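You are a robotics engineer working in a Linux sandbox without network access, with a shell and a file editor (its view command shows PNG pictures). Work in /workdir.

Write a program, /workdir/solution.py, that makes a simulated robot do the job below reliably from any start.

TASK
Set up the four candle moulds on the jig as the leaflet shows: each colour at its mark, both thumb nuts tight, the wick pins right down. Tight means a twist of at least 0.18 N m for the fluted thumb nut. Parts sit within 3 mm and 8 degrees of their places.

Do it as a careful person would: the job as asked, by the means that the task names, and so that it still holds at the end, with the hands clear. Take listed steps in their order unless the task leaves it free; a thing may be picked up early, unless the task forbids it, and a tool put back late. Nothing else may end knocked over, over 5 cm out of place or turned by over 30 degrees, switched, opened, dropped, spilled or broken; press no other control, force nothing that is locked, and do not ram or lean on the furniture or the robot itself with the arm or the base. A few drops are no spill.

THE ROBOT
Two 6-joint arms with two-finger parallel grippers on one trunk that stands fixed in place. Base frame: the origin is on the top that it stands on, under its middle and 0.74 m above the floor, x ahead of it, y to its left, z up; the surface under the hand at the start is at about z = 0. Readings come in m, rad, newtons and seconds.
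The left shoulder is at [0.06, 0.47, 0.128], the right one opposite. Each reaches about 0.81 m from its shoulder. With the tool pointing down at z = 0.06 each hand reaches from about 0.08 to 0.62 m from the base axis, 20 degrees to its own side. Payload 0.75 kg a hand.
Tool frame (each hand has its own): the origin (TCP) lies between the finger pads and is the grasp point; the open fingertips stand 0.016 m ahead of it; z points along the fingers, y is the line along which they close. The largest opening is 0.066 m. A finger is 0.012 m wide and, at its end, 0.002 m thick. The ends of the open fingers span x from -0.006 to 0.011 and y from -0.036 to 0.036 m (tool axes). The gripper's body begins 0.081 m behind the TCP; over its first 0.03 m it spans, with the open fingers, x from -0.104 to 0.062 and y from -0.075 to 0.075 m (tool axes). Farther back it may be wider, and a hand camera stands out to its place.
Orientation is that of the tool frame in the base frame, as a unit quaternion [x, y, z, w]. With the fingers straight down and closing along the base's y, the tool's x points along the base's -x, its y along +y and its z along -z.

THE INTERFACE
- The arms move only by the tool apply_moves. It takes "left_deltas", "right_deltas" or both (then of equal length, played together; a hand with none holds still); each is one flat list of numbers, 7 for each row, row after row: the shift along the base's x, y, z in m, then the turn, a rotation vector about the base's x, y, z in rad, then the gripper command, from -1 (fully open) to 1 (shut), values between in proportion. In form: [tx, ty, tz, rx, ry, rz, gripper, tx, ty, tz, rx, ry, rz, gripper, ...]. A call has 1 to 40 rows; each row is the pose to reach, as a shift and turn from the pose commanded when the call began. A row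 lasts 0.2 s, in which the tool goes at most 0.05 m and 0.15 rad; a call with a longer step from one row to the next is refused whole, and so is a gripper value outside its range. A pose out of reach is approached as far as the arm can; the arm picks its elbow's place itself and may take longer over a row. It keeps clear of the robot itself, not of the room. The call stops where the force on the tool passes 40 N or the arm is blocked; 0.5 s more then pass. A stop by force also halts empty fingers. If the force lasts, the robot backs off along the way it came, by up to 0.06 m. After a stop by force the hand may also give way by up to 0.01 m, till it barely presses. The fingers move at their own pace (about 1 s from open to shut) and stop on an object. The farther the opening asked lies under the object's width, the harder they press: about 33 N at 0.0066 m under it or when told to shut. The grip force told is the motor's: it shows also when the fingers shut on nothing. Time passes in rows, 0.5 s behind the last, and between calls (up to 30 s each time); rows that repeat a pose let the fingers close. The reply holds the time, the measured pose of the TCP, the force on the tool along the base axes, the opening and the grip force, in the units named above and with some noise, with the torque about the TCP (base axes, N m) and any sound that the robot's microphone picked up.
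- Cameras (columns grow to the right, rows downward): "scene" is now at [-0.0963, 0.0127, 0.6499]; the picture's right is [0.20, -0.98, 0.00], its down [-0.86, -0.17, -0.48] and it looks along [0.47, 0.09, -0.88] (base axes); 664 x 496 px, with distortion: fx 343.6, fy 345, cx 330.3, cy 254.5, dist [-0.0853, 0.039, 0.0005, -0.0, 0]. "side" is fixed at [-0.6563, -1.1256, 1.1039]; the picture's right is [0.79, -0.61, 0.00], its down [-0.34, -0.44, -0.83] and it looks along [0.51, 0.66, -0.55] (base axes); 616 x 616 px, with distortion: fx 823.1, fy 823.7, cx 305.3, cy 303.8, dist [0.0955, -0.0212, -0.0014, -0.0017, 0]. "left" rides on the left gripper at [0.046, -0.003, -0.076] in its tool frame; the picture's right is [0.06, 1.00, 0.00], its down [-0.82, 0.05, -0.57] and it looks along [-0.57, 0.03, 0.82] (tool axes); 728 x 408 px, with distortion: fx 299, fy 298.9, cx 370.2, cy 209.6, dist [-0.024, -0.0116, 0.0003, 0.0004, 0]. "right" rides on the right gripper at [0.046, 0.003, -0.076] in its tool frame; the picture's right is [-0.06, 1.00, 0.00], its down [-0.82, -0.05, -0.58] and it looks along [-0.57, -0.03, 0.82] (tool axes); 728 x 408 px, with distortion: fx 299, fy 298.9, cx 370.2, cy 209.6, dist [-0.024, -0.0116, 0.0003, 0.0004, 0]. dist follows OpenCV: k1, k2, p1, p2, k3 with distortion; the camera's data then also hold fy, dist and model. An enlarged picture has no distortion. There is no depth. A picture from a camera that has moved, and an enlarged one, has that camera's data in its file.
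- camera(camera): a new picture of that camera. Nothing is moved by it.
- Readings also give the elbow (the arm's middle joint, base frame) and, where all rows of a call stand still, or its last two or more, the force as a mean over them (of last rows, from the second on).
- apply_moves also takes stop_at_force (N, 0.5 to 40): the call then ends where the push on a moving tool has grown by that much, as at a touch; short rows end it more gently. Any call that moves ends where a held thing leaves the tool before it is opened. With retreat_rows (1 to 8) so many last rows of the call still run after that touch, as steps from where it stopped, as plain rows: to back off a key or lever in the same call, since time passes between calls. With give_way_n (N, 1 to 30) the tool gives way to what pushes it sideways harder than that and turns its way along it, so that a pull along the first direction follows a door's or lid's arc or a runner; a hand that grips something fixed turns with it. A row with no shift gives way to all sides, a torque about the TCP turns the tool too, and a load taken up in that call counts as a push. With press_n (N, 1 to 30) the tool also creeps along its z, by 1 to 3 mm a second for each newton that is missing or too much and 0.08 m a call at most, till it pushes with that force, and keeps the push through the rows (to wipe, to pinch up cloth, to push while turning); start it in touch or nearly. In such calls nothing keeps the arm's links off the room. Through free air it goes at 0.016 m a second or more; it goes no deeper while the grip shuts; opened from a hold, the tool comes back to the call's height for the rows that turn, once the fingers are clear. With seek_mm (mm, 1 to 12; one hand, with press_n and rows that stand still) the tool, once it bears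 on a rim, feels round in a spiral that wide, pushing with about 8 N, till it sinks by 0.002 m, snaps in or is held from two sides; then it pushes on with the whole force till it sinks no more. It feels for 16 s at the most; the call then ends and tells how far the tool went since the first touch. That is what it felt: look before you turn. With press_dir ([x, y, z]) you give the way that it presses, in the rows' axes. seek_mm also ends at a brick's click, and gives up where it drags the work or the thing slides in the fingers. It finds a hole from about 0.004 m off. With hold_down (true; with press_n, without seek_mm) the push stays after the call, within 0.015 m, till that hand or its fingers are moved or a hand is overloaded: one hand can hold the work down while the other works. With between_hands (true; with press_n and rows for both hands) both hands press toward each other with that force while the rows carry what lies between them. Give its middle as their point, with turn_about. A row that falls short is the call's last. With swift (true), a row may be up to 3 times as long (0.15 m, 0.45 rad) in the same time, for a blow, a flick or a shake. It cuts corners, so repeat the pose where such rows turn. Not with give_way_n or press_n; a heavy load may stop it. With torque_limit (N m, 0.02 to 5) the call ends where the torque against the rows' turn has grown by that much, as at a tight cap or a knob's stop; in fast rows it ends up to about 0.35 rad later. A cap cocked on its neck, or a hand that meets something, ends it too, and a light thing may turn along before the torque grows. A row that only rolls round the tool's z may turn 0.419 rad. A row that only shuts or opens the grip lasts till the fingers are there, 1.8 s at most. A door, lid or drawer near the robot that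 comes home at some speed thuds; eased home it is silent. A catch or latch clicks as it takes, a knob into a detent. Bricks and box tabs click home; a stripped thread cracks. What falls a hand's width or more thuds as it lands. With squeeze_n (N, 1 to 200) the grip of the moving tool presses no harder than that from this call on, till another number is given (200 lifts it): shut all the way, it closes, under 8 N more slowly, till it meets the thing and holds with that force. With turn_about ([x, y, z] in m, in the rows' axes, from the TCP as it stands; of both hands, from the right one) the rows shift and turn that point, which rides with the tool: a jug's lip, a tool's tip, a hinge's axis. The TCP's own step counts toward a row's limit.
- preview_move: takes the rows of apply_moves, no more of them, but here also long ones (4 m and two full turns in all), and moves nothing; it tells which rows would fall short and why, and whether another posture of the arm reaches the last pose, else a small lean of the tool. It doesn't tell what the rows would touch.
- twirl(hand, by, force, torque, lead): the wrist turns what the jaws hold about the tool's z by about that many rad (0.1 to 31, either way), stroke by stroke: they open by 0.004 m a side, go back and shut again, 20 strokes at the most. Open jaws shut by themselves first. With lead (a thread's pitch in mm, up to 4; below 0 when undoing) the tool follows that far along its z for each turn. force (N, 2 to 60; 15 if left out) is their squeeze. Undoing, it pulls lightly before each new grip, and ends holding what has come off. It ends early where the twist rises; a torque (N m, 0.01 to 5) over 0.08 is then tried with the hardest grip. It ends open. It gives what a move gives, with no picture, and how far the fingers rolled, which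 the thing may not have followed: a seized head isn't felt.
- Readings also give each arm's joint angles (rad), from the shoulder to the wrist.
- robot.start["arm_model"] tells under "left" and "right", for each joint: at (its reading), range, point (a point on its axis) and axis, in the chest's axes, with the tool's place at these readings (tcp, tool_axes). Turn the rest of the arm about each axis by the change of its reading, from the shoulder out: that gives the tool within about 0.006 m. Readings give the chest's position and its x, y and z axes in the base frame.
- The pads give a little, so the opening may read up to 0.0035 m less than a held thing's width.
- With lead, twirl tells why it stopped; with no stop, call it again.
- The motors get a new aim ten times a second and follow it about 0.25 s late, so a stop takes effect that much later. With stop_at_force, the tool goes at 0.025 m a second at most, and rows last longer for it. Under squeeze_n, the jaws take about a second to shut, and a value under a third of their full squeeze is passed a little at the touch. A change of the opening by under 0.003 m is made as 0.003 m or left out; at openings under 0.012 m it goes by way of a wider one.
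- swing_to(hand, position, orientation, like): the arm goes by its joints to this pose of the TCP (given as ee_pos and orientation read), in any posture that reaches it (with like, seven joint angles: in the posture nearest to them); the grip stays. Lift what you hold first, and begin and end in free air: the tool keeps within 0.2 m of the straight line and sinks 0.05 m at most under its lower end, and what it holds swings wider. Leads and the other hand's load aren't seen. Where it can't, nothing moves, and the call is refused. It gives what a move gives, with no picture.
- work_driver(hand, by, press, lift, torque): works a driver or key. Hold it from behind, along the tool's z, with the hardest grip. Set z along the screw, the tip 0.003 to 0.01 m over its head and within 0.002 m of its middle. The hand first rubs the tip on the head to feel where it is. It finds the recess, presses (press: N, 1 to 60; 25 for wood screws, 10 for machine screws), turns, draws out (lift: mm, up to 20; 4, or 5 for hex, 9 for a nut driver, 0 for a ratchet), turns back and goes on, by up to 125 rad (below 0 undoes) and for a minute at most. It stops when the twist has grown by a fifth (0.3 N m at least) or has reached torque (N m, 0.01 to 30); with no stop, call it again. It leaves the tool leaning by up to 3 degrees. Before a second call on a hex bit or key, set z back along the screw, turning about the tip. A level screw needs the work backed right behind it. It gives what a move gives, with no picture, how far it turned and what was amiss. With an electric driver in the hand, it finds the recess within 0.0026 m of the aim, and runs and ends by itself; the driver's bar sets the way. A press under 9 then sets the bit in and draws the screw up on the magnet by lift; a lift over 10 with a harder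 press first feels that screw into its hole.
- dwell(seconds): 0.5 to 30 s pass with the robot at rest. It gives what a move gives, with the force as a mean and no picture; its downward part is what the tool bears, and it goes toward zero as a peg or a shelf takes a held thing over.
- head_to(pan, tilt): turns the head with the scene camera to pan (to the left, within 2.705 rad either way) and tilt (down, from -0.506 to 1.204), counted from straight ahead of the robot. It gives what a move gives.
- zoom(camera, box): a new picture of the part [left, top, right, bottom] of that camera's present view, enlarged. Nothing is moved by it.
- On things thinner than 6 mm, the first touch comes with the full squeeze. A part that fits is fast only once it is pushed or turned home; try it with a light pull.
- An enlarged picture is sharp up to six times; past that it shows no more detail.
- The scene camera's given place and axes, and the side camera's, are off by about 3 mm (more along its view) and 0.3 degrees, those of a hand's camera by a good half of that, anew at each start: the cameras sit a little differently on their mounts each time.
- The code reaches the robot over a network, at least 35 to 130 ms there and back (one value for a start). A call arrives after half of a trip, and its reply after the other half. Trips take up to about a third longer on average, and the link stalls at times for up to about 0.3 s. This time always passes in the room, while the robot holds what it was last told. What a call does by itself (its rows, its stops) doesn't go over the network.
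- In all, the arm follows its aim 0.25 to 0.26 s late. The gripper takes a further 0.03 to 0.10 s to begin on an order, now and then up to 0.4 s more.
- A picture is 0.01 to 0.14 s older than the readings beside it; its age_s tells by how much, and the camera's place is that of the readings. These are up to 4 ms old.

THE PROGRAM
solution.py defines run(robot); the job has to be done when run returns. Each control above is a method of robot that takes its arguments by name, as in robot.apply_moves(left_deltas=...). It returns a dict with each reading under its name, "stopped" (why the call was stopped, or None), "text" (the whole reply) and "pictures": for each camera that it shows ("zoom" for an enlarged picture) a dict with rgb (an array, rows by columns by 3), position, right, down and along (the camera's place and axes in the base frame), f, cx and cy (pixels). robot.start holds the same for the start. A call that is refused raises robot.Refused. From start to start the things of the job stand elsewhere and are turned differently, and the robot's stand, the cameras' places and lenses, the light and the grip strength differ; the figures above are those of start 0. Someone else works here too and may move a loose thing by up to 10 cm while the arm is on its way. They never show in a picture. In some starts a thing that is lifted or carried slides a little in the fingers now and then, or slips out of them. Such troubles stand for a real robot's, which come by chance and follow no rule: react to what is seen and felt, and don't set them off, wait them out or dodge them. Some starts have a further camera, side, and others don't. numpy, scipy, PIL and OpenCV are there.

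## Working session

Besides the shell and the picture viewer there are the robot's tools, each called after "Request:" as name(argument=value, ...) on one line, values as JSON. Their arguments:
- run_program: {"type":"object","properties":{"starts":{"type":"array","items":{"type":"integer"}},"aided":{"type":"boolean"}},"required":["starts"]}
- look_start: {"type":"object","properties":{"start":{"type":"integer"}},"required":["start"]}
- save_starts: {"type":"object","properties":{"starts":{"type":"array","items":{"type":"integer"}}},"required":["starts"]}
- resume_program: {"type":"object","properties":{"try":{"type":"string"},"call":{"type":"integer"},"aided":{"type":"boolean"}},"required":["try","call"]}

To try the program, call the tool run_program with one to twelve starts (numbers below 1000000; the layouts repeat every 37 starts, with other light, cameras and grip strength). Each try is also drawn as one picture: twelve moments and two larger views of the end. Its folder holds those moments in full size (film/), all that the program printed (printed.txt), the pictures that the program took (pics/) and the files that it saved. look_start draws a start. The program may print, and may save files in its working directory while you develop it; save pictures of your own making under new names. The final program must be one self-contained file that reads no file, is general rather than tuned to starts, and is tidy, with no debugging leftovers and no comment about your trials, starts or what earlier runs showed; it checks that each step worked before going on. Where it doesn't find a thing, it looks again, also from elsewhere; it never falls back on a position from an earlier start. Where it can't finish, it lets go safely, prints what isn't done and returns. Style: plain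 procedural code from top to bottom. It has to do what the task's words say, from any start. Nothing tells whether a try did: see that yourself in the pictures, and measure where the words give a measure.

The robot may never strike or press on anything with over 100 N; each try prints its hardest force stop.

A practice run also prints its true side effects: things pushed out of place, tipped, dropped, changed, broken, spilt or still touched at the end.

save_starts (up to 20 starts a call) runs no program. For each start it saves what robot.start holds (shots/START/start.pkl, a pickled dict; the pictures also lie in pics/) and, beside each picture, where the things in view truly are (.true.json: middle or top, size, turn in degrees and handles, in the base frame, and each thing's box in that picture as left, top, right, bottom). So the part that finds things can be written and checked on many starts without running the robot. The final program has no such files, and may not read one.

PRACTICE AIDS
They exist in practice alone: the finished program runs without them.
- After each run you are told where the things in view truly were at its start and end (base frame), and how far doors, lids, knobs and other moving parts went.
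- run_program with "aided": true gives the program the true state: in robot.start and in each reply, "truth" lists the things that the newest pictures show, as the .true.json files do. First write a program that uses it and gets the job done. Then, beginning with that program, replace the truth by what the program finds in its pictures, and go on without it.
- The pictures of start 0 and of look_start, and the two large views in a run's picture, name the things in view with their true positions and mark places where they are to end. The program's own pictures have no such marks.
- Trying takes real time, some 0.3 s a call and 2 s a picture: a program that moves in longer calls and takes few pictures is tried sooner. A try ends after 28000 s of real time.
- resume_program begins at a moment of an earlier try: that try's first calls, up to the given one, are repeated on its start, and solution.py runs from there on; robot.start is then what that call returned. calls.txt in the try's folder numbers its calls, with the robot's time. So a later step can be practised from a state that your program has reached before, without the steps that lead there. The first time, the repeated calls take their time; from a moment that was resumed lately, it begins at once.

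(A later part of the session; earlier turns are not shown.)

```bash
cd /workdir; head -c 29000 src/j_steps.py
```

```text
# ---------------------------------------------------------------- taking a part

SQUEEZE = {"seal": 25, "tube": 20, "cap": 20, "bar": 30, "nut": 30, "pin": 20}
HELD_DOUBT = np.r_[2.5 * MM, 0.8 * MM, 2.5 * MM, 2.5 * DEG, 4 * DEG, 2.5 * DEG]
SLIDES = [(0, 0, 0), (0, 4, 0), (0, -4, 0), (0, 0, 8), (0, 0, -8), (4, 0, 0), (-4, 0, 0), (0, 8, 0), (0, 13, 0), (8, 0, 0), (-8, 0, 0)]
SLIDES += [(0, z, sign * pitch) for pitch in (16, 26, 36, 48, 60) for sign in (1, -1) for z in (0, 6)]
SHAFT_RADIUS, SHAFT_END = 1.95 * MM, 2.5 * MM


def learn_arm(hand):
    """Shows the jig to the hand's camera from several sides, to learn how far the arm's readings are off."""
    side, views, fingers, fits = 1 if hand == "left" else -1, [], False, 0
    x, y = cell["jig"][:2, 3]
    arms[hand]["opening"] = FULL_OPEN
    for heading, out in ((-90, 0.1), (-20, 0.1), (-180, 0.13), (-135, 0.06), (-60, 0.16), (90, 0.0)):
        if fits < 3:
            travel(hand, make_pose([x, side * np.clip(side * y + out, 0.03, 0.4), 0.19], attitude(side * heading * DEG)), 0.19)
            views.append(snap(hand))
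            fingers = fingers or find_fingers(hand, views)
            fits += take_bearings(hand, views[-1], fixed_bodies(), loose_bodies()) > 0.55
    arms[hand]["knows jig"] = fits > 1
    if fits < 2:
        raise Trouble(f"the {hand} hand's camera does not find the jig")


def take_turn(hand):
    """Gets the other hand out of the way and this one ready."""
    park(HANDS[hand == "left"])
    if not arms[hand]["knows jig"]:
        learn_arm(hand)


def measure(hand, view, part, guess, doubt, least):
    """Fits a part in the hand camera's picture, beginning from a guess; tells whether the least share of its edges fitted.

    What the part's doubt cannot account for is taken as the arm's error.
    """
    tool, middle = tool_pose(hand), middle_of(*body_of(part))
    M = about(tool[:3, 3] - middle)
    prior = arm_doubt(hand) + M @ np.diag(np.square(doubt)) @ M.T
    view["pose"] = tool @ arms[hand]["eye"]
    others, guess = near(all_bodies(part), middle, 0.1) + [hand_body(hand)], like(part, guess, part["pose"])
    motion, share, cov = fit_edges([view], [(part["model"], guess)], prior, others, tool[:3, 3], (8, 6, 4, 3, 2, 2),
                                   part["pose"] @ inverse(guess))
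    if share > least:
        learn_pose(hand, motion @ guess @ inverse(part["pose"]), prior, cov)
        view["pose"] = tool_pose(hand) @ arms[hand]["eye"]
        part["pose"] = tool_pose(hand) @ inverse(tool) @ motion @ guess
    return share > least


def look_at(hand, part, radius):
    """Measures anew a part that is about to be taken; it may have moved by up to the radius."""
    view, middle, pose = snap(hand), middle_of(*body_of(part)), part["pose"]
    rests = lowest_of(part, pose) - floor_at(middle) < 1.5 * MM
    level = lean_of(pose) < 1.5 * DEG and (rests or part["kind"] == "pin")
    lean = (0.2 if level else 3) * DEG
    doubt, guesses = [3 * MM, 3 * MM, (0.3 if level or rests else 1.5) * MM, lean, lean, 4 * DEG], [pose]
    if radius:
        stances = [make_pose([0, 0, 0], rot_z(yaw)) @ pose for yaw in np.array([0, 9, -9] if period_of(part) or not level else [0]) * DEG]
        found = spot_part(view, part, stances, middle, radius, near(all_bodies(part), middle, 0.1) + [hand_body(hand)],
                          loose=(4 * MM, 1.5 * DEG + lean), count=4)
        guesses = [fit for score, fit in found if score > 0.2 and length(middle_of(part["model"], fit) - middle) < radius][:2] + guesses
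    if not any(measure(hand, view, part, guess, doubt, 0.6 if radius and level else 0.5) for guess in guesses):
        part["mishaps"] += 1
        lose(part)
        raise Trouble(f"the {part['name']} is not where it was")


def come_down(hand, goal, side, height, hop=10 * MM):
    """Glides down to a pose, and again from a little above until the tool is near enough; tells how far off it has stayed."""
    for attempt in range(4):
        if attempt:
            glide(hand, shifted(goal, -hop * goal[:3, 2]))
        glide(hand, goal, 6 * MM)
        off = gap(goal, tool_pose(hand))
        if length(off[:2]) < side and abs(off[2]) < height:
            break
    return length(off[:3])


def backed(tool, distance):
    return shifted(tool, -distance * tool[:3, 2])


def take(hand, part, grip):
    """Looks at a part from above and from close by, closes the fingers on it, and lifts it clear.

    Tells whether it did: a part that is found to have moved needs another plan first.
    """
    arm, points = arms[hand], obstacles(but=part)
    part["pose"], hold = grip["pose"], inverse(grip["pose"]) @ grip["tool"]
    local = carry(inverse(hold), part["model"]["points"])
    depth = np.clip(TIP - local[np.abs(local[:, 0]) < 32 * MM, 2].min(), 5 * MM, 45 * MM)
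    for back in np.arange(0.04, 0.15, 0.02) + depth:
        hover = backed(grip["tool"], back)
        if clearance(hover, grip["opening"], points) > 15 * MM or margin_of(joints_for(hand, hover)) < 0.05:
            break
    arm["opening"] = grip["opening"]
    travel(hand, hover, OVER_ALL + TIP)
    look_at(hand, part, 25 * MM)
    moved = gap(part["pose"] @ hold, grip["tool"])
    if length(moved[:3]) > 7 * MM or length(moved[3:]) > 12 * DEG:
        return False
    glide(hand, backed(part["pose"] @ hold, depth + 6 * MM), 0.012)
    look_at(hand, part, 0)
    part["mishaps"] += 1
    if come_down(hand, off_the_floor(part["pose"] @ hold, grip["width"]), 1.8 * MM, 1.2 * MM) < 5 * MM:
        set_fingers(hand, 0, squeeze_n=SQUEEZE[part["kind"]])
    if arm["opening"] or not width_of(part) - 5 * MM < arm["width"] < grip["width"] + 2.5 * MM:
        set_fingers(hand, max(grip["opening"], arm["width"] + 4 * MM))
        glide(hand, backed(tool_pose(hand), back), 0.012, free=False)
        raise Trouble(f"the fingers have not closed on the {part['name']}")
    rise = rise_at(part, part["pose"])
    arm["holds"], arm["grip"], part["mishaps"] = part, centred(part, inverse(tool_pose(hand)) @ part["pose"], arm["width"]), 2
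    lose(part)
    lift(hand, rise)
    check_held(hand, snap(hand))
    return True


def centred(part, grip, width):
    """A part's pose in the tool frame once the pads, at this width, have pushed it into their middle and laid themselves on it."""
    up, across = grip[:3, 2] * [1, 0, 1] / length(grip[[0, 2], 2]), np.array([0, 1.0, 0])
    square = make_pose([0, 0, 0], np.c_[across, np.cross(up, across), up])
    spin, on_flats = yaw_of(inverse(square) @ grip), SIDES.get(part["colour"]) and width < width_of(part) + 1 * MM
    square, pinch = spun(square, spin - wrap(spin, period_of(part) if on_flats else 15 * DEG)), [0, 0, PINCH_Z[part["kind"]] * MM]
    x, y, z = carry(grip, pinch)
    return shifted(square, [x, np.sign(y) * offset_of(part), z] - carry(square, pinch))


def fit_held(hand, view, others):
    """Fits the held part after each of the slides that it may have made, until one fits well; tells whether it was made out."""
    arm, part, best = arms[hand], arms[hand]["holds"], (-np.inf, 0, None)
    pinch = carry(arm["grip"], [0, 0, PINCH_Z[part["kind"]] * MM]) * [1, 0, 1]
    for x, z, pitch in SLIDES:
        guess = nudged(arm["grip"], np.array([x * MM, 0, z * MM, 0, pitch * DEG, 0]), pinch)
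        motion, share, _ = fit_edges([view], [(part["model"], guess)], HELD_DOUBT, others, pinch, (12, 8, 6, 4, 3, 2, 2))
        score = evidence(view, (part["model"], motion @ guess), others) * (1 - abs(pitch) / 150)
        best = max(best, (score, share, motion @ guess), key=lambda fit: (fit[1] > 0.5, fit[0]))
        if best[1] > 0.7:
            break
    if best[1] > 0.5:
        arm["grip"] = best[2]
    return best[1] > 0.5


def shaft_match(view, head, ends, others):
    """How well a hand camera's picture shows a shaft that runs from a pin's head to each of these places, and ends there.

    The shaft runs up or down the picture, so it is followed row by row: edges along it count for it, edges across against.
    """
    eye, f = view["pose"][:3, 3], view["f"][0]
    sigma = max(0.8, f / 900)
    energy, rows = edge_energy(view, sigma, True), np.arange(0, len(view["rgb"]), 1.5 * sigma)
    a, b = project(view, head), project(view, ends)
    near_scale, far_scale = (f / carry(inverse(view["pose"]), p)[..., 2:] for p in (head, ends))
    share = np.clip((rows - a[1]) / (b[:, 1:] - a[1] + 1e-6), 0, 1)
    scale = (1 - share) * near_scale + share * far_scale
    points = head + (share * far_scale / scale)[..., None] * (ends - head)[:, None]
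    shows = (share < 1) & (share * np.abs(b[:, 1:] - a[1]) > 12 * MM * near_scale)
    shows[shows] = unhidden(eye, points[shows], others)
    middle, half = project(view, points), SHAFT_RADIUS * scale[..., None] * [1, 0]
    left, inner, right = (sample(energy[..., 0], middle + side * half) for side in (-1, 0, 1))
    flanks = (np.sqrt(np.maximum(left, 0) * np.maximum(right, 0)) - 0.3 + 4 * np.minimum(inner, 0)) * shows
    arc = np.arange(-60, 61, 30) * DEG
    normals = np.c_[np.sin(arc), np.cos(arc)] * np.sign(b[:, 1] - a[1])[:, None, None]
    rim = (sample(energy, b[:, None] + 0.92 * SHAFT_RADIUS * far_scale[..., None] * normals) * doubled(normals)).sum(-1)
    end_shows = in_frame(view, b) & (np.abs(b[:, 1] - a[1]) > 10 * MM * near_scale) & unhidden(eye, ends, others)
    return flanks.sum(1) * 270 * sigma / f + 8 * (np.maximum(rim, 0).mean(1) - 0.3) * end_shows


def follow_shaft(hand, view, others, axis, step, inertia):
    """Swings the held pin about its head, from an axis that it had, to where the picture shows its shaft; tells how well it does."""
    grip = arms[hand]["grip"]
    head, long = carry(grip, [0, 0, PINCH_Z["pin"] * MM]), PINCH_Z["pin"] * MM - SHAFT_END
    pitch, aside = (x.ravel() for x in np.meshgrid(np.arange(-70, 71) * step, np.arange(-2.4 * DEG, 2.41 * DEG, min(step, 0.6 * DEG))))
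    axes = np.c_[np.sin(np.arctan2(axis[0], axis[2]) + pitch), aside, np.cos(np.arctan2(axis[0], axis[2]) + pitch)]
    axes /= length(axes)[:, None]
    match, change = shaft_match(view, head, head - long * axes, others), length(axes - axis)
    index = (match - inertia * ramp(change, 0, 2 * DEG) - 6 * change).argmax()
    across = np.cross(axes[index], grip[:3, 0]) / length(np.cross(axes[index], grip[:3, 0]))
    arms[hand]["grip"] = make_pose(head - PINCH_Z["pin"] * MM * axes[index], np.c_[np.cross(across, axes[index]), across, axes[index]])
    return match[index]


def find_point(hand, view, others, axis):
    """Measures how the held pin leans, from enlarged pictures of its point; tells whether that was seen."""
    arm, match = arms[hand], 0
    follow_shaft(hand, view, others, axis, 1.4 * DEG, 15)
    for _ in range(3 if held_pose(hand)[2, 3] > (MOUTH_Z["pin"] - 20) * MM or not floor_at(held_pose(hand)[:3, 3]) else 0):
        point = arm["grip"][:3, 3]
        match = follow_shaft(hand, close_up(hand, view, point, 28 * MM), others[:1], arm["grip"][:3, 2], 0.2 * DEG, 1.5)
        if length(arm["grip"][:3, 3] - point) < 12 * MM:
            break
    return match > 1.5


def check_held(hand, view):
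    """Measures how the part sits in the fingers; tells whether it could be made out."""
    arm, part, tool = arms[hand], arms[hand]["holds"], tool_pose(hand)
    part["last seen"] = tool[:3, 3]
    if arm["width"] < max(width_of(part) - 6 * MM, 3.5 * MM):
        arm["holds"] = None
        raise Trouble(f"the {part['name']} has slipped out of the fingers")
    view, others, axis = dict(view, pose=arm["eye"]), [hand_body(hand, np.eye(4))], arm["grip"][:3, 2]
    if held_pose(hand)[2, 3] < STUD_TOP * MM:
        others += [(model, inverse(tool) @ pose) for model, pose in near(fixed_bodies(), held_pose(hand)[:3, 3], 0.01)]
    seen = fit_held(hand, view, others)
    return find_point(hand, view, others, axis) if part["kind"] == "pin" else seen


def held_pose(hand):
    return tool_pose(hand) @ arms[hand]["grip"]


# ---------------------------------------------------------------- putting a part down

DODGES = np.array([(0, 0), (0, 0), (0, 0), (0, 0), (1, 0), (-1, 0), (0, 1), (0, -1), (0.8, 0.8), (-0.8, -0.8), (0.8, -0.8), (-0.8, 0.8)]) * 0.8 * MM


def look_ahead(hand):
    """One picture for both the held part and the jig; tells whether the part could be made out."""
    view = snap(hand)
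    seen = check_held(hand, view)
    held = arms[hand]["holds"]["model"], held_pose(hand)
    take_bearings(hand, view, fixed_bodies(), near(loose_bodies(), held[1][:3, 3], 0.15) + [held])
    return seen


def plan_put(hand, pose, points, bound=HOPELESS):
    """The best way to bring the held part to a pose, as it sits in the fingers now."""
    arm = arms[hand]
    return dict(best_grip(hand, arm["holds"], pose, inverse(arm["grip"]), arm["width"] + 1 * MM, points, bound), grip=arm["grip"])


def tool_for(hand, plan, offset):
    """The tool pose that has the held part at an offset from where the plan puts it."""
    grip = arms[hand]["grip"]
    return shifted(like(arms[hand]["holds"], plan["pose"], plan["tool"] @ grip), offset) @ inverse(grip)


def has_turned(hand, plan):
    """Whether the held part has turned in the fingers since a plan was made."""
    return arms[hand]["grip"][:3, 2] @ plan["grip"][:3, 2] < np.cos(8 * DEG)


def bring_over(hand, pose, height):
    """Carries the held part over everything to a height above a pose, and returns the plan for going on down."""
    part = arms[hand]["holds"]
    for _ in range(4):
        plan = plan_put(hand, pose, obstacles())
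        if "tool" not in plan:
            break
        goal, local = tool_for(hand, plan, [0, 0, height]), carry(arms[hand]["grip"], part["model"]["points"])
        level = OVER_ALL + 5 * MM + max(TIP, *(-(local @ tool[2, :3]).min() for tool in (tool_pose(hand), goal)))
        travel(hand, raised(goal, level), level)
        look_ahead(hand)
        if not has_turned(hand, plan):
            goal = tool_for(hand, plan, [0, 0, height])
            drive(hand, along_line(hand, raised(goal, tool_pose(hand)[2, 3] - 0.01), goal, arms[hand]["q"][5]))
            return plan
    raise Trouble(f"the {part['name']} cannot be put down as it sits in the fingers")


def let_go(hand, opening):
    """Takes the push off, opens the fingers and lifts them clear of the part."""
    arm, part = arms[hand], arms[hand]["holds"]
    part["pose"], arm["holds"] = held_pose(hand), None
    set_fingers(hand, opening)
    lift(hand, max(carry(part["pose"], part["model"]["points"])[:, 2].max() - carry(tool_pose(hand), [0, 0, TIP])[2], 0) + 12 * MM)


def put_on_table(hand, stopover):
    """Lowers the held part onto a bare place of the table and lets it go."""
    part = arms[hand]["holds"]
    plan = bring_over(hand, stopover["pose"], 0.02)
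    check_held(hand, snap(hand))
    glide(hand, tool_for(hand, plan, [0, 0, -3 * MM]), 4 * MM, free=False)
    let_go(hand, plan["opening"])
    stood = stands(part["pose"]) and part["pose"][2, 3] < 4 * MM
    part["pose"] = make_pose(part["pose"][:3, 3] * [1, 1, 0], rot_z(yaw_of(part["pose"]))) if stood else None
    part["stopovers"], part["mishaps"] = part["stopovers"] + 1, 0 if stood else 2


def set_aside(hand):
    """Puts what the hand holds on the table, as upright as it can."""
    part, points, best = arms[hand]["holds"], obstacles(), (HOPELESS, None)
    check_held(hand, snap(hand))
    for middle in (None, tool_pose(hand)[:3, 3]):
        for stopover in standing_stopovers(part, points, middle) + leaning_stopovers(part, points, middle):
            price = stopover["price"] + 4 * (middle is not None)
            best = min(best, (price + plan_put(hand, stopover["pose"], points, best[0] - price)["cost"], stopover), key=lambda way: way[0])
    if best[1] is None:
        raise Trouble(f"there is no place to put the {part['name']} down")
    put_on_table(hand, best[1])


def enter(hand, kind, plan, mouth):
    """Aims from close above, and brings the held part down into the mouth of its place; tells whether it went in.

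    A seal goes only as far as the finger inside it lets it. A nut that lands on its stud's rim turns in the fingers.
    """
    glide(hand, tool_for(hand, plan, mouth + [0, 0, 9 * MM]), 6 * MM)
    if not look_ahead(hand):
        raise Trouble(f"the {kind} cannot be made out in the fingers")
    if has_turned(hand, plan):
        return False
    come_down(hand, tool_for(hand, plan, mouth + [0, 0, 3.5 * MM]), (0.7 if kind == "nut" else 1.4) * MM, 2 * MM, 6 * MM)
    finger_room = fingertips(tool_for(hand, plan, [0, 0, 0]), arms[hand]["width"])[:, 2].min() - plan["pose"][2, 3]
    depth = {"seal": max(3 * MM, finger_room + 0.6 * MM), "nut": 7 * MM}.get(kind, 9 * MM)
    glide(hand, tool_for(hand, plan, mouth - [0, 0, depth]), 3 * MM, free=False)
    if kind == "nut":
        look_ahead(hand)
    sunk = MOUTH_Z[kind] * MM - held_pose(hand)[2, 3]
    if kind == "seal":
        return sunk > 0.8 * MM and length((held_pose(hand) - plan["pose"])[:2, 3]) < 1.8 * MM
    return sunk > 3 * MM and not has_turned(hand, plan)


def push_home(hand, kind, plan):
    """Pushes the held part down to its seat, or a nut to the start of its thread; tells whether it has got there.

    A pin that is all but home can be pressed down afterwards.
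    """
    short = NUT_START if kind == "nut" else 0.0
    glide(hand, tool_for(hand, plan, [0, 0, short - MM * (3 if kind == "nut" else 6)]), 5 * MM, free=False)
    look_ahead(hand)
    return held_pose(hand)[2, 3] - plan["pose"][2, 3] < short + (12 if kind == "pin" else 2.5) * MM


def put_on_jig(hand, place):
    """Brings the held part over its place and down into it; where it lands on the rim, it is lifted and aimed again."""
    kind, plan = place["kind"], None
    rise = (MOUTH_Z[kind] - SEAT_Z[kind]) * MM
    for dodge in DODGES:
        if kind != "pin" and abs(arms[hand]["grip"][2, 2]) < np.cos(42 * DEG):
            raise Trouble(f"the {kind} has turned too far in the fingers")
        if plan is None or has_turned(hand, plan):
            plan = bring_over(hand, place["pose"], rise + 18 * MM)
        elif enter(hand, kind, plan, np.r_[dodge, rise]) and (kind == "seal" or push_home(hand, kind, plan)):
            let_go(hand, 14 * MM if kind == "seal" else plan["opening"])
            return
        else:
            lift(hand, max((MOUTH_Z[kind] + 18) * MM - lowest_of(arms[hand]["holds"], held_pose(hand)), 3 * MM))
        look_ahead(hand)
    raise Trouble(f"the {place['name']} does not go in")


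# ---------------------------------------------------------------- pressing seals and pins, tightening nuts

NUT_START = 7.7 * MM
NUT_OPENING = 41 * MM
WOUND_BACK, WOUND_ON = -2.6, 2.8
TIGHT, TIGHT_ENOUGH = 0.30, 0.26


def hover_over(hand, part, place, point, opening, headings):
    """Takes the fingertips over a point of a part that is on its place; returns the hand, and the tool pose that has them on it."""
    points, now, best = around(obstacles(but=part), place["pose"]), tool_pose(hand), (TOO_COSTLY, None, None)
    for other, tilt, heading in itertools.product(HANDS, np.array(TILTS) * DEG, headings):
        R = attitude(heading, tilt)
        low = make_pose(point + [0, 0, 6.5 * MM * abs(np.sin(tilt))] - R @ [2 * MM, 0, TIP], R)
        turn = length(gap(low, now)[3:])
        cost = strain(other, low, 28 * MM) + 5 * (other != hand) + 0.5 * turn + (turn > 12 * DEG)
        if cost < best[0]:
            best = min(best, (cost + crowding(low, opening - 10 * MM, points)[0], other, low), key=lambda way: way[0])
    _, other, low = best
    if other is None:
        raise Trouble(f"no hand reaches the {place['name']}")
    take_turn(other)
    arms[other]["opening"], over = opening, shifted(low, [0, 0, 28 * MM])
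    if other == hand and length(gap(over, now)[3:]) < 12 * DEG and length(gap(over, now)[:2]) < 0.035:
        glide(other, over)
    else:
        travel(other, over, OVER_ALL + TIP)
    view = snap(other)
    take_bearings(other, view, fixed_bodies(), [body_of(part)])
    return other, low, view


def push_down(hand, low, beyond):
    """Goes down by steps toward somewhat beyond a pose, as long as the tool follows, and up again; tells whether it got to the pose."""
    for height in (16 * MM, 10 * MM, 5 * MM, 0, -beyond):
        glide(hand, shifted(low, [0, 0, height]), 4 * MM, free=False)
        short = tool_pose(hand)[2, 3] - low[2, 3]
        if short > height + 4.5 * MM:
            break
    glide(hand, shifted(low, [0, 0, 28 * MM]), 8 * MM, free=False)
    return short < 1.8 * MM


def high_side(hand, view, part):
    """The highest point of a seal that sticks askew on its spigot; nothing if it does not."""
    others, best = fixed_bodies() + [hand_body(hand)], (0, part["pose"])
    for rise, lean in ((0, 0), (6, 0), (16, 0), (6, 10), (11, 15), (15, 8)):
        for way in np.arange(0, 360 if lean else 1, 60) * DEG:
            guess = nudged(part["pose"], np.r_[0, 0, rise * MM, lean * DEG * rot_z(way)[:, 0]])
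            pose = fit_edges([view], [(part["model"], guess)], [1.5 * MM, 1.5 * MM, 4 * MM, 6 * DEG, 6 * DEG, 2 * DEG], others,
                             reaches=(6, 4, 3, 2, 2))[0] @ guess
            best = max(best, (evidence(view, (part["model"], pose), others), pose), key=lambda fit: fit[0])
    points = carry(best[1], part["model"]["points"])
    askew = lean_of(best[1]) > 9 * DEG and points[:, 2].max() > (SPIGOT_TOP + 2) * MM
    return points[points[:, 2] > points[:, 2].max() - 1 * MM].mean(0) if askew else None


def press_seal(hand, part, place):
    """Pushes a seal down with the fingertips astride its spigot, after righting it if it sticks askew. Returns the hand that did."""
    part["pose"] = like(part, place["pose"], part["pose"])
    middle, yaw = place["pose"][:3, 3], yaw_of(part["pose"])
    for attempt in range(6):
        hand, low, view = hover_over(hand, part, place, middle + [0, 0, HEIGHT["seal"] * MM], 2 * (BORE[part["colour"]] + 2.2) * MM,
                                     yaw + 90 * DEG + np.arange(0, 6.28, period_of(part) or 15 * DEG))
        high = None if attempt % 2 else high_side(hand, view, part)
        if high is not None:
            point = high[:2] - 1.5 * MM * (high - middle)[:2] / length((high - middle)[:2])
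            hand, low, _ = hover_over(hand, part, place, np.r_[point, (SPIGOT_TOP + 1) * MM], 3 * MM,
                                      heading_of(low) + np.arange(0, 360, 30) * DEG)
            push_down(hand, low, 1.5 * MM)
        elif push_down(hand, low, 5 * MM):
            return hand
    raise Trouble(f"the {place['name']} does not go down")


def press_pin(hand, part, place):
    """Pushes a pin right down by its head. Returns the hand that did."""
    hand, low, _ = hover_over(hand, part, place, carry(place["pose"], [0, 0, HEIGHT["pin"] * MM]), 3 * MM, np.arange(0, 360, 30) * DEG)
    push_down(hand, low, 6 * MM)
    arms[hand]["opening"] = 30 * MM
    lift(hand, 5 * MM)
    return hand


def on_stud(place, z, heading):
    """The upright tool pose for a nut that has its foot at the height z."""
    return make_pose([*place["pose"][:2, 3], z + 4 * MM + TIP], attitude(heading))


def heading_of(tool):
    return np.arctan2(-tool[1, 0], -tool[0, 0])


def roll_to(hand, angle, step, **options):
    """Turns the wrist's last joint alone, by about step a row."""
    arm = arms[hand]
    while abs(angle - arm["command"][5]) > 1e-6:
        turn = np.clip(angle - arm["command"][5], -2.75, 2.75)
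        send(hand, [arm["command"] + np.eye(6)[5] * turn], step, **options)


def find_nut(hand, part, place):
    """Measures how high a nut is on its stud, and how it is turned."""
    view, best = snap(hand), (0.5, None)
    take_bearings(hand, view, fixed_bodies(), [body_of(part)])
    for rise in (0, -2 * MM, 2 * MM, -4 * MM, 5 * MM):
        for yaw in (0, 10 * DEG, 20 * DEG) if best[0] < 0.75 else ():
            guess = make_pose([*place["pose"][:2, 3], part["pose"][2, 3] + rise], rot_z(yaw))
            motion, share, _ = fit_edges([view], [(part["model"], guess)], [0.5 * MM, 0.5 * MM, 3 * MM, DEG, DEG, 8 * DEG],
                                         [hand_body(hand)], middle_of(part["model"], guess), (4, 3, 2, 2))
            best = max(best, (share, motion @ guess), key=lambda fit: fit[0])
    if best[1] is None:
        raise Trouble(f"the {place['name']} is not on its stud")
    part["pose"] = best[1]
    return best[1][2, 3] - place["pose"][2, 3]


def spin_nut(hand, step):
    """One stroke with a light grip; tells whether the nut resisted."""
    set_fingers(hand, 0, squeeze_n=15)
    drive(hand, [joints_for(hand, shifted(tool_pose(hand), [0, 0, -1.2 * MM]), arms[hand]["q"][5])], free=False)
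    try:
        roll_to(hand, WOUND_ON, step, torque_limit=0.1)
    except Trouble:
        return True
    return False


def tighten_nut(hand):
    """Turns on in small steps with the hardest grip, until the nut is tight or the fingers slip.

    Tells the greatest twist, as the mean of three steps, that the nut has borne.
    """
    arm, twists, borne = arms[hand], [0.0, 0.0], 0.0
    set_fingers(hand, 0, squeeze_n=200)
    width = arm["width"]
    while len(twists) < 28 and borne < TIGHT and arm["width"] > width - 1.2 * MM:
        send(hand, [arm["command"] + np.eye(6)[5] * (0.025 if twists[-1] < 0.18 else 0.014)] * 3)
        twists.append(arm["twist"])
        borne = max(borne, np.mean(twists[-3:]))
    return borne


def screw_down(part, place):
    """Runs a nut down its stud stroke by stroke, and tightens it. Returns the hand that did."""
    z = max(part["pose"][2, 3], place["pose"][2, 3])
    hand = min(HANDS, key=lambda hand: length((place["pose"][:3, 3] - SHOULDER[hand])[:2]))
    arm, tries, lows, resisted = arms[hand], 0, 0, False
    take_turn(hand)
    outward = np.arctan2(*(place["pose"][:3, 3] - SHOULDER[hand])[1::-1])
    arm["opening"], over = NUT_OPENING, on_stud(place, z + 25 * MM, outward - WOUND_BACK)
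    travel(hand, over, OVER_ALL + TIP)
    for _ in range(24):
        height = find_nut(hand, part, place)
        heading = heading_of(tool_pose(hand)) + arm["q"][5] - WOUND_BACK
        heading += wrap(yaw_of(part["pose"]) - heading, 30 * DEG)
        come_down(hand, on_stud(place, part["pose"][2, 3], heading), 1.5 * MM, 1.5 * MM, 5 * MM)
        lows = lows + 1 if height < 1 * MM else 0
        if (resisted and height < 3.2 * MM) or lows > 2:
            twist, lows = tighten_nut(hand), 0
            resisted, done = twist > 0.15, twist >= (TIGHT if tries < 2 else TIGHT_ENOUGH)
            tries += resisted
        else:
            resisted, done = spin_nut(hand, 0.13 if height < 2.2 * MM else 0.4), False
        set_fingers(hand, NUT_OPENING)
        if done or not arm["in step"]:
            glide(hand, on_stud(place, part["pose"][2, 3] + 25 * MM, heading_of(tool_pose(hand))), 8 * MM, free=False)
        if done:
            return hand
        if not arm["in step"]:
            regain_command(hand)
        roll_to(hand, WOUND_BACK, 0.4)
    raise Trouble(f"the {place['name']} does not get tight")


def sits(hand, part, place):
    """Looks whether a part that was let go sits in its place."""
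    view, part["pose"] = snap(hand), like(part, place["pose"], part["pose"])
    seat = part["pose"]
    take_bearings(hand, view, fixed_bodies(), near(loose_bodies(), seat[:3, 3], 0.15))
    fits = measure(hand, view, part, seat, [1 * MM, 1 * MM, 2 * MM, 2 * DEG, 2 * DEG, 2 * DEG], 0.45 if part["kind"] == "pin" else 0.62)
    off, part["pose"] = gap(part["pose"], seat), seat
    return fits and length(off[:2]) < 2.5 * MM and abs(off[2]) < (2.6 if part["kind"] == "pin" else 3.6) * MM and length(off[3:]) < 6 * DEG


def count_as_seated(part, place):
    part["pose"] = like(part, place["pose"], part["pose"])
    part["seat"], place["part"], part["mishaps"] = place, part, 0


def settle(hand, part, place):
    """Does what is left for a part that is on its place, and checks that it sits there."""
    if part["kind"] == "seal":
        hand = press_seal(hand, part, place)
    elif part["kind"] == "nut":
        hand = screw_down(part, place)
    elif part["kind"] == "pin" and part["pose"][2, 3] - place["pose"][2, 3] > 2.5 * MM:
        hand = press_pin(hand, part, place)
    if not sits(hand, part, place):
        raise Trouble(f"the {place['name']} does not sit in its place")
    count_as_seated(part, place)


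def carry_out(move):
    """Makes a move; where it fails, its grip is avoided from then on."""
    hand, part, target = move["hand"], move["part"], move["to"]
    take_turn(hand)
    try:
        if not take(hand, part, move["take"]):
            return
        if "kind" in target:
            put_on_jig(hand, target)
            settle(hand, part, target)
        else:
            put_on_table(hand, target)
    except Trouble:
        failed_grips.append((hand, move["take"]["tool"]))
        raise
```

```bash
cd /workdir; cat src/k_hunt.py src/l_main.py; cat dev/dbg.py dev/rec.py
```

```text
# ---------------------------------------------------------------- the hunt for a part that may lie anyhow

SEARCH_STEPS = {"seal": (15, 20, 15), "tube": (15, 10, 20), "cap": (15, 20, 20), "bar": (22.5, 30, 8), "nut": (15, 20, 30), "pin": (15, 5, 30)}
LOOKOUT_Z = 0.19


def marks_model():
    model = new_model()
    for y in STATION_Y.values():
        add_solid(model, 4, (7, 18), PLATE_TOP - 2, PLATE_TOP + 2, (-38.1, y))
    return model


def lookalike_bodies(part):
    """The known things that could be taken for a part by their colour."""
    akin = [other for other in parts if not other["seat"] or (other["colour"] or other["kind"]) == (part["colour"] or part["kind"])]
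    return [body_of(other) for other in akin if other["pose"] is not None] + [(marks_model(), cell["jig"])]


def look_down_on(point, eyes, also=()):
    """Takes a picture of a point with a hand's camera, past other things and from another side than the eyes have it."""
    bodies, best = near(all_bodies(), point, 0.15), (HOPELESS, None, None)
    sights = np.array([*point + np.array([[0, 0, 6], [18, 0, 6], [-18, 0, 6], [0, 18, 6], [0, -18, 6]]) * MM, *also])
    for hand, heading, tilt in itertools.product(HANDS, np.arange(0, 360, 30) * DEG, np.array([0, 16, 32, -16, -32]) * DEG):
        R = attitude(heading, tilt)
        eye, ray = R @ arms[hand]["eye"][:3, 3], R @ rot_y(-22 * DEG)[:, 2]
        height = raised(make_pose([0, 0, 0], R), LOOKOUT_Z)[2, 3] + eye[2]
        tool = make_pose(point + ray * (height - point[2]) / ray[2] - eye, R)
        cost = strain(hand, tool, 0) + length(roomy(tool)[:3, 3] - tool[:3, 3]) / MM + 5 * length(tool[:3, 3] - tool_pose(hand)[:3, 3])
        cost += sum(10 * ramp(ray @ (point - other) / length(point - other), np.cos(45 * DEG), 1) for other in eyes)
        if cost < best[0]:
            local = carry(inverse(tool @ arms[hand]["eye"]), sights)
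            seen = unhidden(tool[:3, 3] + eye, sights, bodies + [(hand_model(66), tool)]) & (local[:, 1] > -0.6 * local[:, 2])
            best = min(best, (cost + 15 * np.mean(~seen), hand, tool), key=lambda way: way[0])
    _, hand, tool = best
    if hand is None:
        return None
    take_turn(hand)
    arms[hand]["opening"] = FULL_OPEN
    travel(hand, tool, LOOKOUT_Z)
    view = dict(snap(hand), hand=hand)
    take_bearings(hand, view, fixed_bodies(), loose_bodies())
    return view


def without_fingers(view, hand):
    """A picture of a hand's camera with the fingers painted over in the table's colour."""
    fingers = cv2.GaussianBlur(cv2.dilate(covered(view, [hand_body(hand)], 4), np.ones((11, 11))), (0, 0), 3)[..., None]
    return dict(view, rgb=np.float32(view["rgb"] * (1 - fingers) + fingers * (np.exp(view["wood"]) - 12)), cache={})


def all_turns(part):
    """All the ways that a part can be turned, in steps that the fitting bridges."""
    lean_step, yaw_step, spin_step = np.array(SEARCH_STEPS[part["kind"]]) * DEG
    spins = turned_stances(np.eye(4), period_of(part), spin_step)
    return [stance @ spin for lean in np.arange(0, (91 if part["kind"] in REVERSIBLE else 181) * DEG, lean_step)
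            for stance in turned_stances(make_pose([0, 0, 0], rot_y(lean)), 2 * np.pi, yaw_step / max(np.sin(lean), 1e-3)) for spin in spins]


def crossing(eyes, points):
    """Where the rays from the eyes through the points come nearest to each other."""
    across = [1.001 * np.eye(3) - np.outer(p - eye, p - eye) / length(p - eye) ** 2 for eye, p in zip(eyes, points)]
    return np.linalg.solve(sum(across), sum(A @ p for A, p in zip(across, points)))


def scope_of(part):
    """The middle of a part's colour, how far the part extends from there, and how far off that middle may be guessed."""
    heart = np.array([0, 0, PINCH_Z["pin"] if part["kind"] == "pin" else HEIGHT[part["kind"]] / 2]) * MM
    slack = {"bar": 45, "tube": 30, "seal": 24, "cap": 22}.get(part["kind"], 16) * MM
    return heart, length(part["model"]["points"] - heart).max(), slack


def fit_anyhow(part, views, point):
    """The pose that fits the pictures best for a part that has the middle of its colour near a point, and how well it does."""
    model, hue, others = part["model"], part["hue"], near(all_bodies(), point, 0.15)
    heart, extent, slack = scope_of(part)
    grain, guesses, best = np.clip(extent / 60, 0.7 * MM, 1.1 * MM), [], (-np.inf, 0, None)
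    patches = [patch_of(view, point, extent + slack + 6 * grain, grain) for view in views]
    for turn in all_turns(part):
        pose = shifted(turn, point - carry(turn, heart))
        slid = [slid_onto(patch, hue, model, pose, point[2], int(slack / grain)) for patch in patches]
        middle = crossing([view["pose"][:3, 3] for view in views], [carry(fit, heart) for _, fit in slid])
        pose = shifted(pose, middle - point)
        guesses.append((sum(score for score, _ in slid) - ramp(lowest_of(part, pose), -8 * MM, -20 * MM), pose))
    patches = [patch_of(view, point, extent + slack, grain / 2) for view in views]
    for _, pose in sorted(guesses, key=lambda guess: -guess[0])[:24]:
        pose = fit_edges(patches, [(model, pose)], [4 * MM] * 3 + [10 * DEG] * 3, others, carry(pose, heart), (10, 8, 6, 4, 3, 3))[0] @ pose
        fits = [fit_edges([patch], [(model, pose)], [1.5 * MM] * 3 + [DEG] * 3, others, carry(pose, heart), (4, 2, 2)) for patch in patches]
        colour = np.mean([max(colour_match(patch, hue, model, fit[0] @ pose, others), 0) for patch, fit in zip(patches, fits)]) ** 0.5
        score = sum(evidence(patch, (model, fit[0] @ pose), others) for patch, fit in zip(patches, fits)) * colour
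        if lowest_of(part, pose) > -5 * MM:
            best = max(best, (score, np.mean([fit[1] for fit in fits]) * min(colour / 0.38, 1), pose), key=lambda fit: fit[0])
    return best[1:]


def laid(part, pose):
    """A fitted pose the right way up, and put onto the floor where it all but lies there."""
    pose = flipped(part, pose) if part["kind"] in REVERSIBLE and pose[2, 2] < 0 else pose
    middle = middle_of(part["model"], pose)
    floor = np.r_[middle[:2], floor_at(middle)]
    if lean_of(pose) < 4 * DEG and abs(pose[2, 3] - floor[2]) < 3 * MM:
        return make_pose(floor, rot_z(yaw_of(pose)))
    return resting(part, pose, floor) if lowest_of(part, pose) - floor[2] < 2.5 * MM else pose


def examine(part, eye, point):
    """Finds where on the ray from an eye to a point a part's colour is, and looks there from two sides; tells the pose if it is the part."""
    ray = point + np.outer(np.arange(0, 0.15, 3 * MM), (eye - point) / (eye - point)[2])
    ray = ray[unhidden(eye, ray, all_bodies()) | (ray[:, 2] > 0.14)]
    point, strength, views = ray[0], -0.1 * ray[:, 2], []
    radius = sum(scope_of(part)[1:])
    for attempt in range(4):
        view = look_down_on(point, [eye] + [view["pose"][:3, 3] for view in views], () if attempt else ray[::5])
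        if view is None:
            break
        blur = 0.3 * SPAN[part["kind"]] * view["f"][0] / length(point - view["pose"][:3, 3])
        colour = cv2.GaussianBlur(colour_map(view, part["hue"]) * (1 - covered(view, lookalike_bodies(part), 4)), (0, 0), blur)
        strength = strength + sample(colour, project(view, ray)[None])[0] * in_frame(view, project(view, ray)) * (1 - ray[:, 2])
        aim, point = point, ray[strength.argmax()]
        if length(point - aim) > 0.025:
            views = []
            continue
        views.append(without_fingers(close_up(view["hand"], view, point, radius), view["hand"]))
        if len(views) == 2:
            score, pose = fit_anyhow(part, views, point)
            return laid(part, pose) if score > 0.6 and not is_taken(part, pose, 0.12) else None
    return None


def outlooks(part):
    """Views in which to look for a part: the head's, a hand's of where it was last and of the jig's far side, the head's to both sides."""
    last = [] if part["last seen"] is None else [part["last seen"] * [1, 1, 0]]
    ahead = np.arctan2(cell["jig"][1, 3], 0.75)
    for where in [ahead, *last, *carry(cell["jig"], [[0.08, 0.1, 0], [0.08, -0.1, 0], [0.19, -0.3, 0]]), ahead + 0.9, ahead - 0.9]:
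        for hand in () if np.ndim(where) else HANDS:
            park(hand)
        view = look_down_on(where, [cell["plain"]["pose"][:3, 3]]) if np.ndim(where) else look_round(where, 1.0)
        if view is not None:
            yield view


def clues(part):
    """Where a part may be, as points low on the rays from an eye: on the place where it was last, or at a patch of its colour."""
    for place in places_for(part) if part["last seen"] is not None else ():
        if length((part["last seen"] - place["pose"][:3, 3])[:2]) < 0.025:
            yield place["pose"][:3, 3] + [0, 0, 0.5], place["pose"][:3, 3] * [1, 1, 0] + [0, 0, 5 * MM]
    for view in outlooks(part):
        for point in likely_places(view, colour_map(view, part["hue"]), SPAN[part["kind"]], cell["jig"][:3, 3], TABLE_REACH,
                                   5 * MM, 2, lookalike_bodies(part)):
            yield view["pose"][:3, 3], point


def find_anyhow(part):
    """Follows the clues until one leads to the part."""
    examined = []
    for eye, point in clues(part):
        if len(examined) < 8 and all(length(point - other) > 0.025 for other in examined):
            examined.append(point)
            pose = examine(part, eye, point)
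            if pose is not None:
                return pose
    raise Trouble(f"the {part['name']} is not to be found")


def hunt(part):
    """Finds a part that is missing. If it is on its place it stays there: a nut is screwed on, a seal or a pin pressed down."""
    part["hunts"] += 1
    part["pose"], part["mishaps"] = find_anyhow(part), 1
    rise, lean = {"seal": (21, 30), "nut": (19, 12), "pin": (14, 5)}.get(part["kind"], (0, 0))
    for place in places_for(part):
        off = gap(part["pose"], like(part, place["pose"], part["pose"]))
        if length(off[:2]) < 3 * MM and abs(off[2]) < 2 * MM and length(off[3:]) < 5 * DEG and part["kind"] != "nut":
            count_as_seated(part, place)
        elif length(off[:2]) < 3 * MM and off[2] < rise * MM and length(off[3:]) < lean * DEG:
            part["mishaps"] = 2
            settle(HANDS[int(place["pose"][1, 3] < 0)], part, place)


# ---------------------------------------------------------------- the job

MOST_TROUBLES, MOST_HUNTS, MOST_STEPS = 20, 6, 150


def free_hands():
    """After trouble: sets aside what a hand still holds, and opens fingers that are shut on anything else."""
    for hand, arm in arms.items():
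        for _ in range(3):
            try:
                if arm["holds"]:
                    set_aside(hand)
            except (Trouble, cell["robot"].Refused) as trouble:
                print(f"Trouble: {trouble}.")
        try:
            if arm["holds"]:
                let_go(hand, arm["width"] + 12 * MM)
            elif arm["opening"] == 0:
                set_fingers(hand, arm["width"] + 12 * MM)
        except (Trouble, cell["robot"].Refused) as trouble:
            print(f"Trouble: {trouble}.")


def kind_due():
    """The kind of part that the leaflet wants next, if any."""
    return next((place["kind"] for place in places if place["part"] is None), None)


def next_step():
    """Does what is due: a survey at each step of the leaflet and after trouble, the hunt for a missing part, or a move."""
    kind = kind_due()
    if not places or cell["surveyed"] != [kind]:
        survey()
        cell["surveyed"] = [kind_due()]
        return
    due = [part for part in loose_parts() if part["kind"] == kind]
    lost = [part for part in due if part["pose"] is None and (part["hunts"] < 3 or all(other["pose"] is None for other in due))]
    if lost:
        hunt(min(lost, key=lambda part: part["hunts"]))
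        return
    for plan in (next_move, clearing_move):
        move = plan(kind)
        if move["cost"] < 4 * TOO_COSTLY:
            carry_out(move)
            return
    for part in due:
        part["mishaps"] = 2
    raise Trouble(f"no hand gets at a {kind}")


def run(robot):
    cell["robot"], cell["surveyed"], troubles = robot, [], 0
    set_up_arms(robot.start)
    for _ in range(MOST_STEPS):
        if cell["surveyed"] == [None] or troubles == MOST_TROUBLES or any(part["hunts"] > MOST_HUNTS for part in parts):
            break
        try:
            next_step()
        except (Trouble, robot.Refused) as trouble:
            print(f"Trouble: {trouble}.")
            cell["surveyed"], troubles = [], troubles + 1
            free_hands()
    for hand in HANDS:
        try:
            park(hand)
        except (Trouble, robot.Refused) as trouble:
            print(f"Trouble: {trouble}.")
    undone = [place["name"] for place in places if place["part"] is None] if places else ["everything: the jig was not found"]
    print("Not done: " + ", ".join(undone) + "." if undone else "All four moulds are set up.")
import base64, zlib
OUT=open('out.txt','w')
def say(*a):
    OUT.write('%3d %5.0f '%(cell['robot'].n,cell['robot'].t)+' '.join(str(x).replace('\n','') if not isinstance(x,float) else '%.2f'%x for x in a)+'\n'); OUT.flush()
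FITS=[]; SH=[]
_fit_edges=fit_edges
def fit_edges(*a,**k):
    r=_fit_edges(*a,**k); SH.append(float(r[1])); return r
def watch(name,show):
    fn=globals()[name]
    def g(*a,**k):
        ctx={h:(tool_pose(h),arms[h].get('grip')) for h in HANDS}; ctx['i']=len(SH)
        try: r=fn(*a,**k)
        except Exception as e:
            say(name,'raised',repr(e)[:200]); raise
        try: say(name,*show(r,ctx,*a,**k))
        except Exception as e: say(name,'show failed',repr(e))
        return r
    globals()[name]=g
def shares(ctx): return '%.2f/%d'%(max(SH[ctx['i']:]+[0]),len(SH)-ctx['i'])
def keep(tag,hand,view,bodies,others):
    FITS.append(dict(tag=tag,n=cell['robot'].n,hand=hand,pose=view['pose'].copy(),bodies=[(name_of(m),p) for m,p in bodies],others=[(name_of(m),p) for m,p in others],width=arms[hand]['width']))
def name_of(m):
    if m is JIG: return ('jig',None)
    if m is RACK: return ('rack',None)
    for p in parts:
        if p['model'] is m: return (p['kind'],p['colour'])
    return ('hand',None)
def s_glide(r,ctx,hand,goal,*a,**k):
    L=cell['robot'].last
    return hand,'moved',gap(tool_pose(hand),ctx[hand][0])[:3]*1000,'off',gap(tool_pose(hand),goal)*U,'F',L[hand+'_contact_force'],'w',arms[hand]['width']*1000
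def s_bear(r,ctx,hand,view,bodies,others):
    keep('bear',hand,view,bodies,others+[hand_body(hand)]); return hand,float(r),gap(tool_pose(hand),ctx[hand][0])*U
def s_meas(r,ctx,hand,view,part,guess,doubt,least):
    keep('meas',hand,view,[body_of(part)],[hand_body(hand)]); return hand,part['name'],shares(ctx),'arm',gap(tool_pose(hand),ctx[hand][0])*U,'part',part['pose'][:3,3]*1000,float(yaw_of(part['pose'])/DEG),float(lean_of(part['pose'])/DEG)
def s_held(r,ctx,hand,view):
    a=arms[hand]; keep('held',hand,dict(view,pose=a['eye']),[(a['holds']['model'],a['grip'])],[hand_body(hand,np.eye(4))])
    return hand,shares(ctx),'change',gap(a['grip'],ctx[hand][1])*U,'foot',a['grip'][:3,3]*1000,'axis',a['grip'][:3,2]*57.3
def s_ahead(r,ctx,hand):
    T=held_pose(hand); P=min(places,key=lambda p:length(p['pose'][:2,3]-T[:2,3])+(p['kind']!=arms[hand]['holds']['kind']))
    return P['name'],'held off',gap(T,like(arms[hand]['holds'],P['pose'],T))*U
def s_nut(r,ctx,hand,part,place):
    return shares(ctx),(part['pose'][:3,3]-place['pose'][:3,3])*1000,'yaw',float(wrap(yaw_of(part['pose']),30*DEG)/DEG),'lean',float(lean_of(part['pose'])/DEG)
def s_send(hand):
    a=arms[hand]; L=cell['robot'].last
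    return hand,'q5',float(a['q'][5]),'lag',float((a['command'][5]-a['q'][5])*100),'twist',float(a['twist']),'F',L[hand+'_contact_force'],'w',a['width']*1000,'N',a['squeeze'],L.get('heard') or ''
watch('glide',s_glide); watch('take_bearings',s_bear); watch('measure',s_meas); watch('check_held',s_held); watch('look_ahead',s_ahead); watch('find_nut',s_nut)
watch('travel',lambda r,ctx,hand,goal,h:(hand,goal[:3,3]*1000,'off',gap(tool_pose(hand),goal)*U,'q',arms[hand]['q']))
watch('set_fingers',lambda r,ctx,hand,o,**k:(hand,float(o*1000),'w',arms[hand]['width']*1000,'N',arms[hand]['squeeze'],'moved',gap(tool_pose(hand),ctx[hand][0])*U))
watch('find_fingers',lambda r,ctx,hand,v:(hand,r)); watch('regain_command',lambda r,ctx,hand:(hand,arms[hand]['in step'],gap(tool_pose(hand),ctx[hand][0])*U))
watch('spin_nut',lambda r,ctx,hand,step:(r,step,*s_send(hand),'moved',gap(tool_pose(hand),ctx[hand][0])[:3]*1000))
watch('tighten_nut',lambda r,ctx,hand:(float(r),'moved',gap(tool_pose(hand),ctx[hand][0])*U))
watch('bring_over',lambda r,ctx,hand,pose,h:(float(r['cost']),'tool',r['tool'][:3,3]*1000,'tilt',float(-np.arcsin(r['tool'][2,0])/DEG),'head',float(heading_of(r['tool'])/DEG),'q',arms[hand]['q']))
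watch('sits',lambda r,ctx,*a:(r,)); watch('press_seal',lambda r,ctx,*a:(r,)); watch('enter',lambda r,ctx,*a:(r,)); watch('push_home',lambda r,ctx,*a:(r,))
watch('survey',lambda r,ctx:('missing',[p['name'] for p in loose_parts() if p['pose'] is None]))
def desc(part,T): return (None,) if T is None else (middle_of(part['model'],T)*1000,'lean',float(lean_of(T)/DEG),'low',float(lowest_of(part,T)*1000))
def s_any(r,ctx,part,views,point):
    pickle.dump(dict(index=[p is part for p in parts].index(True),kind=part['kind'],colour=part['colour'],point=point,res=r,views=[dict({k:x for k,x in v.items() if k not in('rgb','cache')},jpg=cv2.imencode('.jpg',v['rgb'][:,:,::-1].astype(np.uint8),[cv2.IMWRITE_JPEG_QUALITY,95])[1]) for v in views]),open('any_%d.pkl'%cell['robot'].n,'wb')); save_state()
    return part['name'],float(r[0]),'point',point*1000,*desc(part,r[1])
watch('fit_anyhow',s_any); watch('examine',lambda r,ctx,part,eye,point:(part['name'],point*1000,*desc(part,r)))
watch('look_down_on',lambda r,ctx,point,eyes,*a:(point*1000,None if r is None else (r['hand'],r['pose'][:3,3]*1000)))
watch('hunt',lambda r,ctx,part:(part['name'],bool(part['seat']),*desc(part,part['pose'])))
watch('follow_shaft',lambda r,ctx,hand,*a:(float(r),gap(arms[hand]['grip'],ctx[hand][1])*U))
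watch('high_side',lambda r,ctx,hand,view,part:(None if r is None else (r-part['pose'][:3,3])*1000,)); watch('push_down',lambda r,ctx,*a:(r,)); watch('press_pin',lambda r,ctx,*a:(r,))
watch('hover_over',lambda r,ctx,*a:(r[0],r[1][:3,3]*1000,'tilt',float(-np.arcsin(r[1][2,0])/DEG),'head',float(heading_of(r[1])/DEG)))
_close_up=close_up
def close_up(camera,view,point,radius):
    v=_close_up(camera,view,point,radius); v['n']=cell['robot'].n; return v
DROP=[None]; _drive=drive; _travel=travel; INTRAVEL=[False]
def travel(hand,*a):
    INTRAVEL[0]=True
    try: _travel(hand,*a)
    finally: INTRAVEL[0]=False
def drive(hand,path,*a,**k):
    if DROP[0] is not None and INTRAVEL[0] and arms[hand]['holds'] and len(path)>6:
        z=np.array([tool_pose(hand,q)[2,3] for q in path]); i0=int(np.argmax(z>min(0.17,z.max()-0.005))); i=i0+int(DROP[0]*(len(path)-1-i0)); DROP[0]=None
        _drive(hand,path[:i+1]); arms[hand]['opening']=min(arms[hand]['width']+0.015,0.066); part=arms[hand]['holds']; arms[hand]['holds']=None
        _drive(hand,path[i:i+3]); part['last seen']=tool_pose(hand)[:3,3]; say('DROPPED',part['name'],part['last seen']*1000,cell['robot'].last.get('heard'))
        raise Trouble('injected drop of the '+part['name'])
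    _drive(hand,path,*a,**k)
_send=send
def send(hand,commands,*a,**k):
    try: _send(hand,commands,*a,**k)
    finally:
        L=cell['robot'].last
        if L.get('heard'): say('HEARD',L['heard'])
        if cell['robot'].t>LIMIT[0]: LIMIT[0]+=1e9; raise TimeoutError('dev limit')
    if len(commands)==3 and commands[0] is commands[1]: say('  step',*s_send(hand))
LIMIT=[2100]
def save_state():
    c={k:v for k,v in cell.items() if k not in('robot','plain','overview')}
    c['plain']=dict(cell['plain'],rgb=np.zeros((cell['plain']['rgb'].shape),np.uint8),cache={})
    open('state_%d.bin'%cell['robot'].n,'wb').write(zlib.compress(pickle.dumps((c,arms,parts,places)),6))
def load_state(b):
    c,a,p,q=pickle.loads(zlib.decompress(base64.b64decode(b))); cell.update(c); arms.update(a); parts[:]=p; places[:]=q
    for x in parts: x['model']=part_model(x['kind'],x['colour']); x.setdefault('mishaps',0)
_carry_out=carry_out
def carry_out(move):
    save_state(); T=move['take']['tool']
    say('=====',move['part']['name'],'->',move['to'].get('name','table'),move['hand'],float(move['cost']),'tilt',float(-np.arcsin(T[2,0])/DEG),'cant',float(np.arcsin(T[2,1])/DEG),'head',float(heading_of(T)/DEG),move['take']['opening']*1000,'at',move['part']['pose'][:3,3]*1000,'to',move['to']['pose'][:3,3]*1000)
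    _carry_out(move)
_free_hands=free_hands
def free_hands():
    say('TROUBLE',repr(sys.exc_info()[1])[:200]); save_state(); _free_hands()
_check_seats=check_seats
def check_seats(view):
    save_state(); v=view; cv2.imwrite('pano_%d.jpg'%cell['robot'].n,np.clip(v['rgb'][:,:,::-1],0,255).astype(np.uint8),[cv2.IMWRITE_JPEG_QUALITY,95])
    pickle.dump({k:x for k,x in v.items() if k not in('rgb','cache')},open('pano_%d.pkl'%cell['robot'].n,'wb'))
    _check_seats(view)
import sys, builtins
def print(*a):
    say('PRINT',*a); builtins.print(cell['robot'].n,*[str(x)[:110] for x in a])
def finish():
    pickle.dump(LOG,open('log.pkl','wb')); pickle.dump(FITS,open('fits.pkl','wb'))
    if 'plain' in cell: save_state()
_run=run
def run(robot):
    robot=cell['robot']=Rec(robot)
    try: body(robot)
    except Exception as e: OUT.write(traceback.format_exc()); OUT.flush(); print(repr(e)[:150])
    builtins.print('t',round(robot.t)); finish()
def body(robot): _run(robot)
import pickle, time, traceback
np.set_printoptions(precision=2, suppress=True, linewidth=200)
LOG=[]; U=np.r_[[1000]*3,[57.3]*3]
class Rec:
    def __init__(s,r): s.r=r; s.start=r.start; s.Refused=r.Refused; s.n=0; s.t=0
    def __getattr__(s,name):
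        def f(**k):
            s.n+=1; r=getattr(s.r,name)(**k); s.t=r.get('t',s.t)
            d={a:b for a,b in r.items() if a!='pictures'}; d.update(call=name,args=k,n=s.n); LOG.append(d); s.last=r
            return r
        return f
def finish(): pickle.dump(LOG,open('log.pkl','wb'))
```

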